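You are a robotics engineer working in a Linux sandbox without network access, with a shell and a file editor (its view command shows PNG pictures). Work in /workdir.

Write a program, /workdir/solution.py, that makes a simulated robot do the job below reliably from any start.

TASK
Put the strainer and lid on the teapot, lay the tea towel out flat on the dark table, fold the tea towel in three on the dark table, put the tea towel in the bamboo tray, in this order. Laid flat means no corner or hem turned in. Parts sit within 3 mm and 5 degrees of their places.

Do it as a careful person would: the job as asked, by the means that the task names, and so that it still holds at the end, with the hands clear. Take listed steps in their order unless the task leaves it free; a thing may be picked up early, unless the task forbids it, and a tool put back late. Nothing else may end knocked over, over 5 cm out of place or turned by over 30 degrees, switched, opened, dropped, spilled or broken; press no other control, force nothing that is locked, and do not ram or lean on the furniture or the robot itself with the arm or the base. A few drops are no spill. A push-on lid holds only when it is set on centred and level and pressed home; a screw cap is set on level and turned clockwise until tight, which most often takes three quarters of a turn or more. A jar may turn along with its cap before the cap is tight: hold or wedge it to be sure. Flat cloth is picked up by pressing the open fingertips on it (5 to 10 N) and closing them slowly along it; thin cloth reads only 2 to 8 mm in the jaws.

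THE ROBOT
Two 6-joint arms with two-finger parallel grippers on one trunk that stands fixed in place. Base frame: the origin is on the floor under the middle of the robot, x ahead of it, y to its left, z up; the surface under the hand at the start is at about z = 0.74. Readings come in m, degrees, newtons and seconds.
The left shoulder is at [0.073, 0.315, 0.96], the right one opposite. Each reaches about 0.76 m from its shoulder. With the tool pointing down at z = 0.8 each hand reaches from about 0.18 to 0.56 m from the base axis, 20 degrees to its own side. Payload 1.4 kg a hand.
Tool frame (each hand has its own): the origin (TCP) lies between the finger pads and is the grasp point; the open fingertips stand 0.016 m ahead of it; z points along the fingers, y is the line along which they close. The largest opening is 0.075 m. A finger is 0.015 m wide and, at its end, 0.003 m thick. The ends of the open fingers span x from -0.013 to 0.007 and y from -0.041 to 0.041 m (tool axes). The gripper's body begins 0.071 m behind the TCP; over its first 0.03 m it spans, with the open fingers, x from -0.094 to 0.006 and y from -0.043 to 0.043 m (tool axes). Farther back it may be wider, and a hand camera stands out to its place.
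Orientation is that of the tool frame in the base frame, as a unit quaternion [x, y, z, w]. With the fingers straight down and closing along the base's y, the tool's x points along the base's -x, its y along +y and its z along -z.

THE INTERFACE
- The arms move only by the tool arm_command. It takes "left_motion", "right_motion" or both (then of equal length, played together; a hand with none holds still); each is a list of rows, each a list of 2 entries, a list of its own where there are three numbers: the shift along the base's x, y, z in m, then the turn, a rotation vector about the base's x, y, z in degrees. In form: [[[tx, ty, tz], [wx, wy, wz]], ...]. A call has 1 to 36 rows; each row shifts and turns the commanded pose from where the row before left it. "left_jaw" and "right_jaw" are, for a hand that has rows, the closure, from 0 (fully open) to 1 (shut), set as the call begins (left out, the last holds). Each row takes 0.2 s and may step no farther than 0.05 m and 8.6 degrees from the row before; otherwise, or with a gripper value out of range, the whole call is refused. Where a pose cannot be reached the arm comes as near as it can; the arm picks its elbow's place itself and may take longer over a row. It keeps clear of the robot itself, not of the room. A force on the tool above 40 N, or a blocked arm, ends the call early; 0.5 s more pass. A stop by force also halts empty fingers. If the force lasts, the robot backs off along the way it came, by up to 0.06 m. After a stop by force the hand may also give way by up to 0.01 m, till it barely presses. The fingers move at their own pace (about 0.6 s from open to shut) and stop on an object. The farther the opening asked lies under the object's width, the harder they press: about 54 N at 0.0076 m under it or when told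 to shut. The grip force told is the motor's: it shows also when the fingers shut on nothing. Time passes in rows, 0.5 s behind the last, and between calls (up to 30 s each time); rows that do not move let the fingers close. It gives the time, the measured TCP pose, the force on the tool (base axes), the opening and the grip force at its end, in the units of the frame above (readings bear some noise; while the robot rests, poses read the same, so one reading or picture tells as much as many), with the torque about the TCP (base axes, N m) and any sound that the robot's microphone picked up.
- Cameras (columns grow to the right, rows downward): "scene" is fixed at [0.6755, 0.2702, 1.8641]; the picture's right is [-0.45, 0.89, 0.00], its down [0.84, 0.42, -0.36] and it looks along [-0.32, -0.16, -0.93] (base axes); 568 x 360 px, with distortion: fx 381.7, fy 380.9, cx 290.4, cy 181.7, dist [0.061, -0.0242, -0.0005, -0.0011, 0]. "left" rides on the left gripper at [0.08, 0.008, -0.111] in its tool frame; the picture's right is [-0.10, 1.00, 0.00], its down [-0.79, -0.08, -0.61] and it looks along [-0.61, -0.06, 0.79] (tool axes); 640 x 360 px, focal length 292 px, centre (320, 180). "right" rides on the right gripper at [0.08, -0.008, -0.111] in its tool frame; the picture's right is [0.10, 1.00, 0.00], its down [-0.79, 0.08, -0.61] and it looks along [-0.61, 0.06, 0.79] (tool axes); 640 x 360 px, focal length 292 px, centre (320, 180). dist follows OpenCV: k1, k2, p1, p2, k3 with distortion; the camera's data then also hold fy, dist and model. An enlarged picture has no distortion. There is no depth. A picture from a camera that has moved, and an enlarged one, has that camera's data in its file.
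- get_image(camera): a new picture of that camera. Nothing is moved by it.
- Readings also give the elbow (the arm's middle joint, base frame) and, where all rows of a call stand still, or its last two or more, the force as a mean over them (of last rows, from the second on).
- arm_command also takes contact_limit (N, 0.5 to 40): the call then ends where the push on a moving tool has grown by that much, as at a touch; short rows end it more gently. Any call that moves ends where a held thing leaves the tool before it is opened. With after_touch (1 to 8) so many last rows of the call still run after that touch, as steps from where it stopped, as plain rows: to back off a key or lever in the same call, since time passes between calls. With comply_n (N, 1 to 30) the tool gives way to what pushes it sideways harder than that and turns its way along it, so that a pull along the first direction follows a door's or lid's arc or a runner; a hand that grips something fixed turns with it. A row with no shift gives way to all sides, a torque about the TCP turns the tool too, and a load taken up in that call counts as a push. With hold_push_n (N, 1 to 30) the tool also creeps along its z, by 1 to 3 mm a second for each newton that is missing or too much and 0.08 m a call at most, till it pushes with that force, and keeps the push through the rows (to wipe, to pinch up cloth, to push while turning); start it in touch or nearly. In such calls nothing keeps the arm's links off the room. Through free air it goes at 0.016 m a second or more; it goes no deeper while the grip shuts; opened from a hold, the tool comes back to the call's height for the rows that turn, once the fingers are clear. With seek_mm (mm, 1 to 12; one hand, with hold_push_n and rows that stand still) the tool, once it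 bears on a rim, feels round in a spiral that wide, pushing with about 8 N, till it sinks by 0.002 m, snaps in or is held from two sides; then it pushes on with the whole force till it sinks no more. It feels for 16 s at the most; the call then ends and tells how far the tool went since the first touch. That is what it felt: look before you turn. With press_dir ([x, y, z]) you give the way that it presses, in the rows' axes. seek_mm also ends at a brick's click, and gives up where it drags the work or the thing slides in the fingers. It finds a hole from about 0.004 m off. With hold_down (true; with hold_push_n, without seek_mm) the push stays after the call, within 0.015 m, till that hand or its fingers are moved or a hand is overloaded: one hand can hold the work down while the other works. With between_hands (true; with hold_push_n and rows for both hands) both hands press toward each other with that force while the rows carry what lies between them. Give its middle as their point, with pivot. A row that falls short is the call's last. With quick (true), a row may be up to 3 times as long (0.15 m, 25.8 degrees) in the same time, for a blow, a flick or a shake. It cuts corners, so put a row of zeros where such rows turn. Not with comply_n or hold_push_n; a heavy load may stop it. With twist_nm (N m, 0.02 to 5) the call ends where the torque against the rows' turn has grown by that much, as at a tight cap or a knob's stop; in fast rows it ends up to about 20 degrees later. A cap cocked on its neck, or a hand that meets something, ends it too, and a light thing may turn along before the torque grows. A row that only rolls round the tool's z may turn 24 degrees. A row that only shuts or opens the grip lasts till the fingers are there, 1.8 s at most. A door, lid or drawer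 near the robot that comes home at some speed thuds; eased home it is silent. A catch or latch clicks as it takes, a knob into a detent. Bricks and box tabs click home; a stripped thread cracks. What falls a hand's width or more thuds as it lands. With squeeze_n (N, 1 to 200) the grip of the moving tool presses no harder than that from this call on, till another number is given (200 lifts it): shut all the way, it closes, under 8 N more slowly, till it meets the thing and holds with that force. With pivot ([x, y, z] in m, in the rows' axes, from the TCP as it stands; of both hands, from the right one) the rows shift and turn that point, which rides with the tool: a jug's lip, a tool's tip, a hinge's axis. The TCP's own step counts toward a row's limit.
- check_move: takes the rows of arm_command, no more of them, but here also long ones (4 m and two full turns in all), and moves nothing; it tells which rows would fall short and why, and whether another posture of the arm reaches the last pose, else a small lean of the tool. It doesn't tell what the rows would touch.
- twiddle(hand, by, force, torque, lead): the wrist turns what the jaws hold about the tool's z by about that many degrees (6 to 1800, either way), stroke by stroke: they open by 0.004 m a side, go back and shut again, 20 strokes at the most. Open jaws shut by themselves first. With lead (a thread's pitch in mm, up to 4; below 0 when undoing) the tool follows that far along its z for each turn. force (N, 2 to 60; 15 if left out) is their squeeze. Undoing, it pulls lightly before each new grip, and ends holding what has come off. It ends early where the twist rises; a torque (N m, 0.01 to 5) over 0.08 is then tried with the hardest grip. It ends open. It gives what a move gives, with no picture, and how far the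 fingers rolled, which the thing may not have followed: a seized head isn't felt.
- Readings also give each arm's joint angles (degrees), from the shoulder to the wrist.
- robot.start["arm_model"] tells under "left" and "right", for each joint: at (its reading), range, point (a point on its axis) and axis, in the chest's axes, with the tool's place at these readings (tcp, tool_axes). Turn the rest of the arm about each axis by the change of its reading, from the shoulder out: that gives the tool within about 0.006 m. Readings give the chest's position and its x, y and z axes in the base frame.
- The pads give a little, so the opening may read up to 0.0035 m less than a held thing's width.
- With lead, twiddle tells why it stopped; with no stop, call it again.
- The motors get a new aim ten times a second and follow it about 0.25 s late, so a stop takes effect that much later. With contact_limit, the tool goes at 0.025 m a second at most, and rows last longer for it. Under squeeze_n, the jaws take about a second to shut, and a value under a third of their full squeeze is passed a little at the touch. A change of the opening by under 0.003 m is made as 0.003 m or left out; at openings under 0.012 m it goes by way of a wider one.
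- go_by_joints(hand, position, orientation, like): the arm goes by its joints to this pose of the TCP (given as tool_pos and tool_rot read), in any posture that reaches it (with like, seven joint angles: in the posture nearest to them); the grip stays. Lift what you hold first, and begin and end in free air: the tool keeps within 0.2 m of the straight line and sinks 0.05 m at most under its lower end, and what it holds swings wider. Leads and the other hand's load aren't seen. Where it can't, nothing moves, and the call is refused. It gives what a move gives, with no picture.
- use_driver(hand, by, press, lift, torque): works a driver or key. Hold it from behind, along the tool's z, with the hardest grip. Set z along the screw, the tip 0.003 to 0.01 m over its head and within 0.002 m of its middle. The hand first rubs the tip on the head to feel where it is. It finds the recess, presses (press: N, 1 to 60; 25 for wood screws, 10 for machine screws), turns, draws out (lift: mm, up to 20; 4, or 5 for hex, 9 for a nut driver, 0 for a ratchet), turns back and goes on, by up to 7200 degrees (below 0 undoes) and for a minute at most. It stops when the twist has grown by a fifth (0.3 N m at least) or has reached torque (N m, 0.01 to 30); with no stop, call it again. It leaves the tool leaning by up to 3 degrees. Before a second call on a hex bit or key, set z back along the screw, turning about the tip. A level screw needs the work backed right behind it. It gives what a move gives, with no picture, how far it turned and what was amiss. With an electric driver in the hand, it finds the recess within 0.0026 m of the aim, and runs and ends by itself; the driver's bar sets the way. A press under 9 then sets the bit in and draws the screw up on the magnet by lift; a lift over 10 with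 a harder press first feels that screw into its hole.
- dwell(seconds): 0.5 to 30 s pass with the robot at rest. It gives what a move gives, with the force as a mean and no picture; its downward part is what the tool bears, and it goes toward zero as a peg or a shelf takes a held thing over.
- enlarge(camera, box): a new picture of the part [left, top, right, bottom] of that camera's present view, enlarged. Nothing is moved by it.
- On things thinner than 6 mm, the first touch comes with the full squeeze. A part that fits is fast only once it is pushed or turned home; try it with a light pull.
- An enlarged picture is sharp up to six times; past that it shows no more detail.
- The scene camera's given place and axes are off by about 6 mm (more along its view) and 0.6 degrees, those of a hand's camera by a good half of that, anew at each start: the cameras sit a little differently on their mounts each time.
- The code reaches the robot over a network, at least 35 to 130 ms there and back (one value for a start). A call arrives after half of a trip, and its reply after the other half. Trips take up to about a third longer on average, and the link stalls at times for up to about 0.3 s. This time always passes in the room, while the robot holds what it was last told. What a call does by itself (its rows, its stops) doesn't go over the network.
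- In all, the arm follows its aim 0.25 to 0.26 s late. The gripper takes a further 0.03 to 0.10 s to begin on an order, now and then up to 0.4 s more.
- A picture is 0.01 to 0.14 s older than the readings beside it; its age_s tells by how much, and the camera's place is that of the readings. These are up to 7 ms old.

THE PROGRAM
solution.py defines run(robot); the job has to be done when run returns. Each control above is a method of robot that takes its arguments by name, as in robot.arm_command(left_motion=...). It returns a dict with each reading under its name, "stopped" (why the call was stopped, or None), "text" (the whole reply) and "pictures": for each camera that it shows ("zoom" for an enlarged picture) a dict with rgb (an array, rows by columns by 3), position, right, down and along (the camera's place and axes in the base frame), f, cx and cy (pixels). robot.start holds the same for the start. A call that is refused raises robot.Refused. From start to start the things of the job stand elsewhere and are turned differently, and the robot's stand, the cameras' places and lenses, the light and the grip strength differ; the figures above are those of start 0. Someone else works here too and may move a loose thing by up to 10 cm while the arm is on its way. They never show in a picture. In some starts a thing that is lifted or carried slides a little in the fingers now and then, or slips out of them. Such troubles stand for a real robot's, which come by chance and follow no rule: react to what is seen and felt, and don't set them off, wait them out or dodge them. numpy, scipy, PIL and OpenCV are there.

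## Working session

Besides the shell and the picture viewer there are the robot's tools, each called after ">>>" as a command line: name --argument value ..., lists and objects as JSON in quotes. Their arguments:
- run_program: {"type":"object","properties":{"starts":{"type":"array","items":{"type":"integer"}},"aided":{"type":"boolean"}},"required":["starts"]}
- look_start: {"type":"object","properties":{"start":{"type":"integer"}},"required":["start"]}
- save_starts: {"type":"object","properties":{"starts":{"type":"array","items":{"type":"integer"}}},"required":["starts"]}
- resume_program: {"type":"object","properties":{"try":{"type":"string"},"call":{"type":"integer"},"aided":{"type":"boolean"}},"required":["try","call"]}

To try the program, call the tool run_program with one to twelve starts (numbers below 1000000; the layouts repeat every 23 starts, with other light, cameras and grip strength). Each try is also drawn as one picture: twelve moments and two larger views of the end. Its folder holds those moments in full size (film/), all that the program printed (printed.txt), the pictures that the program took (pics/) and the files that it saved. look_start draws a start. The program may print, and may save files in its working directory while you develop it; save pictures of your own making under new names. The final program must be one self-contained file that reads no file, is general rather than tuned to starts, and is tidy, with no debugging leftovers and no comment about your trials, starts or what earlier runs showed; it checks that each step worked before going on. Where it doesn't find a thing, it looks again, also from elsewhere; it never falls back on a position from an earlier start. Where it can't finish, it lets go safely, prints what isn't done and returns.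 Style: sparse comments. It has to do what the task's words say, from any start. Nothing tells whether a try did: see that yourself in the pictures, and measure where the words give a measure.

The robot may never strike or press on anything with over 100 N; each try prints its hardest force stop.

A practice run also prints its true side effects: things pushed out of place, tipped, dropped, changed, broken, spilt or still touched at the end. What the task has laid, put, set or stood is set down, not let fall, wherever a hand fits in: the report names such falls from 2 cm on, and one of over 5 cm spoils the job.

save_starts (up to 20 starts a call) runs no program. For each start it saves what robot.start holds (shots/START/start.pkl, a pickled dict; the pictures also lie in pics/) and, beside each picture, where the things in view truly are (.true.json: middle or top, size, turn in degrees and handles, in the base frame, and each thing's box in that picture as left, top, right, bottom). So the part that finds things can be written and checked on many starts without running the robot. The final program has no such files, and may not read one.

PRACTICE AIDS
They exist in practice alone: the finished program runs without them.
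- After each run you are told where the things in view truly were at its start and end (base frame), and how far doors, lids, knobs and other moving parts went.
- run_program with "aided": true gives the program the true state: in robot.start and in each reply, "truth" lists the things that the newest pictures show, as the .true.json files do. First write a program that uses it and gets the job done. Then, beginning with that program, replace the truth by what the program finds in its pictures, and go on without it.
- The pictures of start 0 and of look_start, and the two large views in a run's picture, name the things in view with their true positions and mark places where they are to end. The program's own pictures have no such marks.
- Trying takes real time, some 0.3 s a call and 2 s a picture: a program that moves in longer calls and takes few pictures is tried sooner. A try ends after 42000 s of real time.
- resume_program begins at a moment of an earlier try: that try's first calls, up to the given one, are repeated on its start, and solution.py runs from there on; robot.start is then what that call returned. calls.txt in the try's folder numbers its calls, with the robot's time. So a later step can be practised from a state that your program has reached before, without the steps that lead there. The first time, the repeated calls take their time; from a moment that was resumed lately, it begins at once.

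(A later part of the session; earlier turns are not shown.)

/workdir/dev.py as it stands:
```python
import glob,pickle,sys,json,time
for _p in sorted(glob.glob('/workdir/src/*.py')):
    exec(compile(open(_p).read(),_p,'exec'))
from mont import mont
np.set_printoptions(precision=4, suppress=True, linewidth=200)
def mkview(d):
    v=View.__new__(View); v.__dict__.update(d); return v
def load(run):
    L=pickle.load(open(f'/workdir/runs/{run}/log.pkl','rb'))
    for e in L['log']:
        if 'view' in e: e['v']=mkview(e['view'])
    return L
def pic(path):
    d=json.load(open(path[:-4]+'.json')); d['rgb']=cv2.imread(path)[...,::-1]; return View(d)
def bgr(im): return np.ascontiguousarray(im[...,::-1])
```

>>> run_program --starts '[322,323,325,326,334,337,351,353,356,362,365,366]' --aided true

```text
start 322: the program ran to its end; ended at 263 s after 175 calls; force stops 0; side effects: none; picture: runs/032_start322/film.png
truly, at the start (base frame, m): teapot middle [0.397, 0.52, 0.778], turned 62.0 degrees; tea strainer middle [0.283, 0.29, 0.77], turned -4.0 degrees; teapot lid middle [0.353, 0.19, 0.757], turned -62.0 degrees; tea towel middle [0.385, -0.03, 0.76], its own corners [[0.403, 0.072, 0.741], [0.347, 0.009, 0.741], [0.399, -0.177, 0.741], [0.389, -0.053, 0.796]], 18% lying open; dark table top [0.485, 0.05, 0.74], turned -90.0 degrees; towel tray top [0.41, -0.31, 0.746], turned -90.0 degrees; bamboo tray middle [0.41, -0.31, 0.751], turned -90.0 degrees
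truly, at the end (base frame, m): teapot middle [0.397, 0.52, 0.778], turned 62.0 degrees; tea strainer middle [0.397, 0.521, 0.796], turned 36.0 degrees; teapot lid middle [0.397, 0.521, 0.836], turned -9.0 degrees; tea towel middle [0.406, -0.301, 0.75], its own corners [[0.562, -0.355, 0.749], [0.273, -0.361, 0.75], [0.258, -0.235, 0.76], [0.549, -0.254, 0.758]], 36% lying open; dark table top [0.485, 0.05, 0.74], turned -90.0 degrees; towel tray top [0.41, -0.31, 0.746], turned -90.0 degrees; bamboo tray middle [0.41, -0.31, 0.751], turned -90.0 degrees

start 323: the program ran to its end; ended at 641 s after 358 calls; force stops 1, the hardest at 41 N; side effects: none; picture: runs/032_start323/film.png
truly, at the start (base frame, m): teapot middle [0.631, 0.135, 0.778], turned -13.0 degrees; tea strainer middle [0.478, 0.173, 0.77], turned -76.0 degrees; teapot lid middle [0.316, 0.149, 0.757], turned -171.0 degrees; tea towel middle [0.547, -0.109, 0.762], its own corners [[0.523, 0.007, 0.741], [0.498, -0.094, 0.741], [0.626, -0.219, 0.741], [0.519, -0.168, 0.767]], 17% lying open; dark table top [0.535, -0.1, 0.74], turned -90.0 degrees; towel tray top [0.46, -0.46, 0.746], turned -90.0 degrees
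truly, at the end (base frame, m): teapot middle [0.631, 0.135, 0.778], turned -13.0 degrees; tea strainer middle [0.632, 0.134, 0.796], turned -68.0 degrees; teapot lid middle [0.632, 0.134, 0.836], turned -130.0 degrees; tea towel middle [0.368, -0.057, 0.744], its own corners [[0.496, -0.195, 0.748], [0.444, 0.061, 0.742], [0.274, 0.074, 0.742], [0.284, -0.202, 0.741]], 50% lying open; dark table top [0.535, -0.1, 0.74], turned -90.0 degrees; towel tray top [0.449, -0.46, 0.746], turned -89.0 degrees; bamboo tray middle [0.449, -0.46, 0.751], turned -89.0 degrees

start 325: the program ran to its end; ended at 620 s after 359 calls; force stops 0; side effects: none; picture: runs/032_start325/film.png
truly, at the start (base frame, m): teapot middle [0.515, 0.146, 0.778], turned 26.0 degrees; tea strainer middle [0.33, 0.282, 0.77], turned -81.0 degrees; teapot lid middle [0.29, 0.1, 0.757], turned -6.0 degrees; tea towel middle [0.441, -0.167, 0.76], its own corners [[0.389, -0.057, 0.741], [0.378, -0.156, 0.741], [0.543, -0.269, 0.741], [0.427, -0.234, 0.755]], 18% lying open; dark table top [0.485, -0.1, 0.74], turned -90.0 degrees; towel tray top [0.41, -0.46, 0.746], turned -90.0 degrees; bamboo tray middle [0.41, -0.46, 0.751], turned -90.0 degrees
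truly, at the end (base frame, m): teapot middle [0.515, 0.146, 0.778], turned 26.0 degrees; tea strainer middle [0.514, 0.147, 0.796], turned -111.0 degrees; teapot lid middle [0.515, 0.146, 0.836], turned 19.0 degrees; tea towel middle [0.545, -0.116, 0.741], its own corners [[0.735, 0.05, 0.742], [0.766, -0.238, 0.742], [0.356, -0.28, 0.752], [0.33, 0.007, 0.751]], 99% lying open; dark table top [0.485, -0.1, 0.74], turned -90.0 degrees; bamboo tray middle [0.41, -0.46, 0.751], turned -90.0 degrees

start 326: the program ran to its end; ended at 587 s after 347 calls; force stops 0; side effects: none; picture: runs/032_start326/film.png
truly, at the start (base frame, m): teapot middle [0.627, 0.152, 0.778], turned -147.0 degrees; tea strainer middle [0.264, 0.209, 0.77], turned -7.0 degrees; teapot lid middle [0.258, 0.448, 0.757], turned 89.0 degrees; tea towel middle [0.482, -0.056, 0.765], its own corners [[0.423, 0.041, 0.741], [0.407, -0.034, 0.741], [0.576, -0.152, 0.741], [0.44, -0.115, 0.756]], 18% lying open; dark table top [0.485, 0.0, 0.74], turned -90.0 degrees; towel tray top [0.41, -0.36, 0.746], turned -90.0 degrees; bamboo tray middle [0.41, -0.36, 0.751], turned -90.0 degrees
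truly, at the end (base frame, m): teapot middle [0.627, 0.152, 0.778], turned -147.0 degrees; tea strainer middle [0.627, 0.152, 0.796], turned 78.0 degrees; teapot lid middle [0.627, 0.152, 0.836], turned -51.0 degrees; tea towel middle [0.412, -0.343, 0.75], its own corners [[0.564, -0.41, 0.752], [0.271, -0.415, 0.747], [0.272, -0.274, 0.764], [0.558, -0.289, 0.762]], 35% lying open; dark table top [0.485, 0.0, 0.74], turned -90.0 degrees; towel tray top [0.41, -0.36, 0.746], turned -90.0 degrees; bamboo tray middle [0.41, -0.36, 0.751], turned -90.0 degrees

start 334: the program ran to its end; ended at 628 s after 351 calls; force stops 3, the hardest at 53 N; side effects: none; picture: runs/032_start334/film.png
truly, at the start (base frame, m): teapot middle [0.49, 0.407, 0.778], turned 12.0 degrees; tea strainer middle [0.342, 0.326, 0.77], turned -11.0 degrees; teapot lid middle [0.372, 0.233, 0.757], turned -165.0 degrees; tea towel middle [0.615, 0.039, 0.761], its own corners [[0.574, 0.143, 0.741], [0.556, 0.051, 0.741], [0.708, -0.053, 0.743], [0.584, -0.029, 0.764]], 19% lying open; dark table top [0.585, 0.05, 0.74], turned -90.0 degrees; towel tray top [0.51, -0.31, 0.746], turned -90.0 degrees; bamboo tray middle [0.51, -0.31, 0.751], turned -90.0 degrees
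truly, at the end (base frame, m): teapot middle [0.49, 0.407, 0.778], turned 12.0 degrees; tea strainer middle [0.491, 0.407, 0.796], turned 3.0 degrees; teapot lid middle [0.491, 0.407, 0.836], turned -110.0 degrees; tea towel middle [0.535, -0.005, 0.742], its own corners [[0.742, 0.095, 0.749], [0.741, -0.144, 0.745], [0.326, -0.149, 0.744], [0.353, 0.091, 0.76]], 89% lying open; dark table top [0.585, 0.05, 0.74], turned -90.0 degrees; towel tray top [0.51, -0.31, 0.746], turned -90.0 degrees; bamboo tray middle [0.51, -0.31, 0.751], turned -90.0 degrees

start 337: the program ran to its end; ended at 644 s after 319 calls; force stops 1, the hardest at 40 N; side effects: none; picture: runs/032_start337/film.png
truly, at the start (base frame, m): teapot middle [0.602, 0.08, 0.778], turned -109.0 degrees; tea strainer middle [0.311, 0.132, 0.77], turned 75.0 degrees; teapot lid middle [0.32, 0.002, 0.757], turned -153.0 degrees; tea towel middle [0.434, -0.233, 0.76], its own corners [[0.439, -0.114, 0.741], [0.392, -0.198, 0.741], [0.461, -0.378, 0.741], [0.444, -0.258, 0.781]], 18% lying open; dark table top [0.535, -0.15, 0.74], turned -90.0 degrees; towel tray top [0.46, -0.51, 0.746], turned -90.0 degrees; bamboo tray middle [0.46, -0.51, 0.751], turned -90.0 degrees
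truly, at the end (base frame, m): teapot middle [0.602, 0.08, 0.778], turned -109.0 degrees; tea strainer middle [0.041, 0.19, 0.076], turned -140.0 degrees; teapot lid middle [0.363, -0.331, 0.757], turned 106.0 degrees; tea towel middle [0.583, -0.233, 0.743], its own corners [[0.342, -0.177, 0.743], [0.426, -0.265, 0.754], [0.818, -0.322, 0.749], [0.733, -0.046, 0.749]], 78% lying open; dark table top [0.535, -0.15, 0.74], turned -90.0 degrees; towel tray top [0.451, -0.511, 0.746], turned -90.0 degrees; bamboo tray middle [0.451, -0.511, 0.751], turned -90.0 degrees

start 351: the program ran to its end; ended at 624 s after 360 calls; force stops 0; side effects: none; picture: runs/032_start351/film.png
truly, at the start (base frame, m): teapot middle [0.551, 0.25, 0.778], turned -115.0 degrees; tea strainer middle [0.41, 0.204, 0.77], turned -121.0 degrees; teapot lid middle [0.278, 0.028, 0.757], turned -2.0 degrees; tea towel middle [0.39, -0.185, 0.761], its own corners [[0.338, -0.085, 0.741], [0.353, -0.181, 0.741], [0.499, -0.245, 0.741], [0.372, -0.233, 0.783]], 18% lying open; dark table top [0.485, -0.1, 0.74], turned -90.0 degrees; towel tray top [0.41, -0.46, 0.746], turned -90.0 degrees; bamboo tray middle [0.41, -0.46, 0.751], turned -90.0 degrees
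truly, at the end (base frame, m): teapot middle [0.551, 0.25, 0.778], turned -115.0 degrees; tea strainer middle [0.551, 0.249, 0.796], turned -115.0 degrees; teapot lid middle [0.552, 0.25, 0.836], turned 38.0 degrees; tea towel middle [0.382, -0.044, 0.745], its own corners [[0.497, 0.119, 0.756], [0.53, -0.164, 0.741], [0.292, -0.209, 0.741], [0.281, 0.078, 0.741]], 55% lying open; dark table top [0.485, -0.1, 0.74], turned -90.0 degrees; towel tray top [0.41, -0.46, 0.746], turned -90.0 degrees; bamboo tray middle [0.41, -0.46, 0.751], turned -90.0 degrees

start 353: the program ran to its end; ended at 244 s after 162 calls; force stops 0; side effects: none; picture: runs/032_start353/film.png
truly, at the start (base frame, m): teapot middle [0.55, 0.224, 0.778], turned -118.0 degrees; tea strainer middle [0.384, 0.435, 0.77], turned -103.0 degrees; teapot lid middle [0.408, 0.158, 0.757], turned -26.0 degrees; tea towel middle [0.519, -0.047, 0.759], its own corners [[0.516, 0.071, 0.741], [0.477, -0.016, 0.741], [0.574, -0.187, 0.741], [0.536, -0.057, 0.785]], 19% lying open; dark table top [0.585, 0.0, 0.74], turned -90.0 degrees; towel tray top [0.51, -0.36, 0.746], turned -90.0 degrees
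truly, at the end (base frame, m): teapot middle [0.55, 0.224, 0.778], turned -118.0 degrees; tea strainer middle [0.549, 0.222, 0.796], turned -134.0 degrees; teapot lid middle [0.549, 0.223, 0.836], turned -17.0 degrees; tea towel middle [0.513, -0.35, 0.75], its own corners [[0.662, -0.417, 0.747], [0.365, -0.403, 0.747], [0.38, -0.275, 0.774], [0.667, -0.31, 0.763]], 34% lying open; dark table top [0.585, 0.0, 0.74], turned -90.0 degrees; towel tray top [0.516, -0.36, 0.746], turned -90.0 degrees; bamboo tray middle [0.516, -0.36, 0.751], turned -90.0 degrees

start 356: the program ran to its end; ended at 257 s after 177 calls; force stops 1, the hardest at 54 N; side effects: none; picture: runs/032_start356/film.png
truly, at the start (base frame, m): teapot middle [0.397, 0.25, 0.778], turned 3.0 degrees; tea strainer middle [0.293, 0.459, 0.77], turned -3.0 degrees; teapot lid middle [0.384, 0.39, 0.757], turned -17.0 degrees; tea towel middle [0.471, 0.049, 0.76], its own corners [[0.47, 0.169, 0.741], [0.424, 0.092, 0.741], [0.519, -0.093, 0.741], [0.471, 0.025, 0.784]], 18% lying open; dark table top [0.535, 0.05, 0.74], turned -90.0 degrees; towel tray top [0.46, -0.31, 0.746], turned -90.0 degrees; bamboo tray middle [0.46, -0.31, 0.751], turned -90.0 degrees
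truly, at the end (base frame, m): teapot middle [0.397, 0.249, 0.778], turned 3.0 degrees; tea strainer middle [0.398, 0.249, 0.796], turned -45.0 degrees; teapot lid middle [0.398, 0.248, 0.836], turned -37.0 degrees; tea towel middle [0.451, -0.278, 0.75], its own corners [[0.6, -0.349, 0.747], [0.305, -0.338, 0.756], [0.313, -0.244, 0.747], [0.599, -0.213, 0.749]], 33% lying open; dark table top [0.535, 0.05, 0.74], turned -90.0 degrees; towel tray top [0.459, -0.31, 0.746], turned -90.0 degrees; bamboo tray middle [0.459, -0.31, 0.751], turned -90.0 degrees

start 362: the program ran to its end; ended at 622 s after 332 calls; force stops 1, the hardest at 44 N; side effects: none; picture: runs/032_start362/film.png
truly, at the start (base frame, m): teapot middle [0.545, 0.22, 0.778], turned -47.0 degrees; tea strainer middle [0.376, 0.296, 0.77], turned 120.0 degrees; teapot lid middle [0.362, 0.073, 0.757], turned -111.0 degrees; tea towel middle [0.465, -0.115, 0.76], its own corners [[0.465, -0.004, 0.741], [0.42, -0.078, 0.741], [0.516, -0.252, 0.741], [0.501, -0.137, 0.785]], 18% lying open; dark table top [0.585, -0.1, 0.74], turned -90.0 degrees; towel tray top [0.51, -0.46, 0.746], turned -90.0 degrees
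truly, at the end (base frame, m): teapot middle [0.545, 0.22, 0.778], turned -47.0 degrees; teapot lid middle [0.546, 0.22, 0.836], turned -81.0 degrees; tea towel middle [0.519, -0.176, 0.747], its own corners [[0.35, -0.092, 0.744], [0.592, 0.059, 0.741], [0.431, -0.234, 0.741], [0.596, -0.406, 0.75]], 53% lying open; dark table top [0.585, -0.1, 0.74], turned -90.0 degrees; towel tray top [0.507, -0.46, 0.746], turned -90.0 degrees; bamboo tray middle [0.507, -0.46, 0.751], turned -90.0 degrees

start 365: the program ran to its end; ended at 653 s after 355 calls; force stops 1, the hardest at 40 N; side effects: none; picture: runs/032_start365/film.png
truly, at the start (base frame, m): teapot middle [0.388, 0.026, 0.778], turned 160.0 degrees; tea strainer middle [0.521, 0.212, 0.77], turned -148.0 degrees; teapot lid middle [0.302, 0.284, 0.757], turned -72.0 degrees; tea towel middle [0.383, -0.236, 0.763], its own corners [[0.35, -0.123, 0.741], [0.316, -0.198, 0.741], [0.47, -0.331, 0.741], [0.35, -0.278, 0.768]], 18% lying open; dark table top [0.485, -0.15, 0.74], turned -90.0 degrees; towel tray top [0.41, -0.51, 0.746], turned -90.0 degrees; bamboo tray middle [0.41, -0.51, 0.751], turned -90.0 degrees
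truly, at the end (base frame, m): teapot middle [0.388, 0.026, 0.778], turned 160.0 degrees; tea strainer middle [0.387, 0.026, 0.796], turned -177.0 degrees; teapot lid middle [0.386, 0.025, 0.836], turned -107.0 degrees; tea towel middle [0.359, -0.199, 0.745], its own corners [[0.509, -0.319, 0.746], [0.478, -0.028, 0.743], [0.27, -0.075, 0.753], [0.251, -0.356, 0.745]], 56% lying open; dark table top [0.485, -0.15, 0.74], turned -90.0 degrees; towel tray top [0.411, -0.51, 0.746], turned -90.0 degrees; bamboo tray middle [0.411, -0.51, 0.751], turned -90.0 degrees

start 366: the program ran to its end; ended at 459 s after 273 calls; force stops 0; side effects: none; picture: runs/032_start366/film.png
truly, at the start (base frame, m): teapot middle [0.468, 0.095, 0.778], turned -16.0 degrees; tea strainer middle [0.414, 0.454, 0.77], turned 95.0 degrees; teapot lid middle [0.401, 0.255, 0.757], turned 0.0 degrees; tea towel middle [0.509, -0.153, 0.761], its own corners [[0.428, -0.064, 0.741], [0.457, -0.166, 0.741], [0.625, -0.223, 0.741], [0.499, -0.21, 0.789]], 21% lying open; dark table top [0.585, -0.1, 0.74], turned -90.0 degrees; towel tray top [0.51, -0.46, 0.746], turned -90.0 degrees; bamboo tray middle [0.51, -0.46, 0.751], turned -90.0 degrees
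truly, at the end (base frame, m): teapot middle [0.468, 0.095, 0.778], turned -16.0 degrees; tea strainer middle [0.469, 0.095, 0.796], turned 52.0 degrees; teapot lid middle [0.469, 0.095, 0.836], turned -15.0 degrees; tea towel middle [0.496, -0.45, 0.754], its own corners [[0.355, -0.511, 0.754], [0.608, -0.519, 0.749], [0.625, -0.379, 0.752], [0.393, -0.389, 0.77]], 32% lying open; dark table top [0.585, -0.1, 0.74], turned -90.0 degrees; towel tray top [0.505, -0.462, 0.746], turned -90.0 degrees; bamboo tray middle [0.505, -0.462, 0.751], turned -90.0 degrees
```

```bash
cd /workdir
W=128 C=15 python3 sheet.py 032 322 323 325 326 334 337 351 353 356 362 365 366; grep -h "STOP" runs/032_start*/moves.txt | wc -l; for s in 322 323 325 326 334 337 351 353 356 362 365 366; do echo $s $(grep -m1 "LOOK 0" runs/032_start$s/log.txt | cut -c1-30) $(grep "LOOK" runs/032_start$s/log.txt | tail -1 | cut -c1-30) peeks $(grep -c PEEK runs/032_start$s/log.txt) ins $(grep -c "insert -> None" runs/032_start$s/log.txt); done
```

```text
22
322 LOOK 0 t=79 real=355 call=73 a LOOK 5 t=260 real=1468 call=17 peeks 1 ins 0
323 LOOK 0 t=82 real=373 call=74 a LOOK 14 t=614 real=3614 call=3 peeks 0 ins 0
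325 LOOK 0 t=86 real=390 call=90 a LOOK 14 t=587 real=3457 call=3 peeks 0 ins 0
326 LOOK 0 t=81 real=374 call=79 a LOOK 14 t=586 real=3396 call=3 peeks 3 ins 0
334 LOOK 0 t=82 real=374 call=79 a LOOK 14 t=595 real=3544 call=3 peeks 2 ins 0
337 LOOK 0 t=239 real=969 call=124 LOOK 9 t=609 real=3498 call=30 peeks 0 ins 0
351 LOOK 0 t=69 real=314 call=69 a LOOK 15 t=586 real=3238 call=3 peeks 5 ins 0
353 LOOK 0 t=72 real=319 call=65 a LOOK 5 t=242 real=1265 call=15 peeks 1 ins 0
356 LOOK 0 t=76 real=351 call=83 a LOOK 5 t=256 real=1451 call=17 peeks 1 ins 0
362 LOOK 0 t=80 real=378 call=79 a LOOK 13 t=590 real=3642 call=3 peeks 0 ins 0
365 LOOK 0 t=71 real=328 call=70 a LOOK 14 t=622 real=3643 call=3 peeks 3 ins 0
366 LOOK 0 t=67 real=304 call=61 a LOOK 13 t=457 real=2672 call=2 peeks 1 ins 0
```

View /workdir/tmp/m.png

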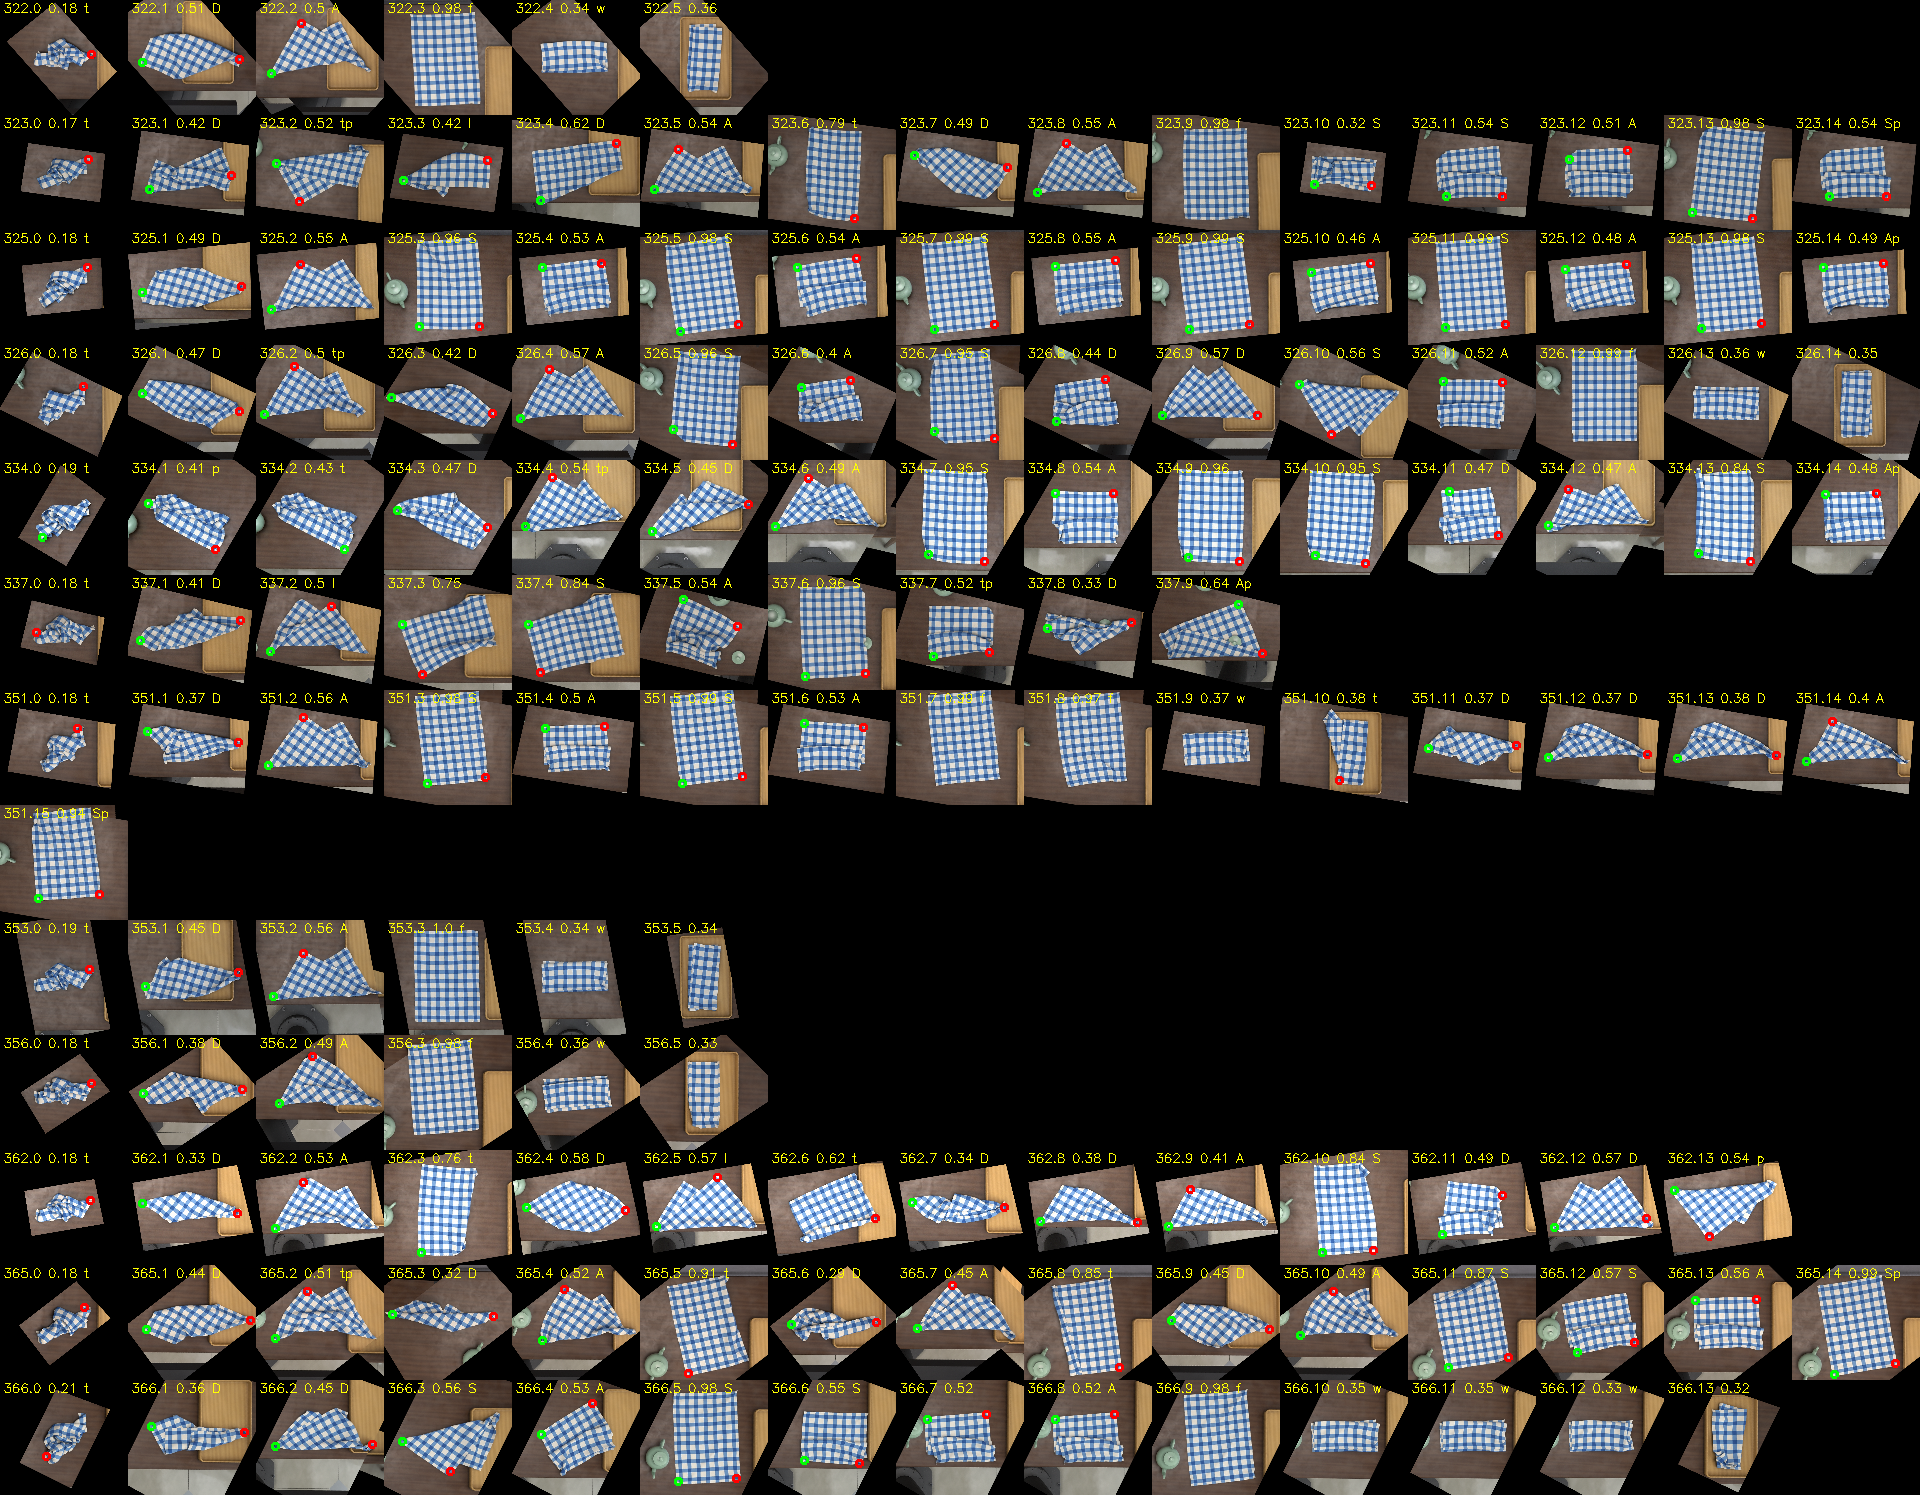

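```bash
cd /workdir; wc -l src/*.py; ls runs 2>/dev/null | tail -3; ls | head -50
```

```text
   211 src/a_base.py
   208 src/b_see.py
   190 src/c_rig.py
   226 src/d_room.py
   135 src/e_round.py
   161 src/e_shape.py
   326 src/f_teapot.py
   519 src/f_towel.py
    31 src/z_run.py
  2007 total
032_start362
032_start365
032_start366
build.py
dev.py
ed.py
exp
lg.sh
mont.py
pics
runs
sheet.py
shots
solution.py
src
start0
t1.py
t10.py
t11.py
t12.py
t13.py
t14.py
t15.py
t16.py
t17.py
t18.py
t19.py
t2.py
t20.py
t21.py
t22.py
t23.py
t24.py
t25.py
t26.py
t27.py
t28.py
t29.py
t3.py
t30.py
t31.py
t32.py
t33.py
t34.py
t35.py
t36.py
t37.py
t38.py
t39.py
t4.py
t40.py
t41.py
```

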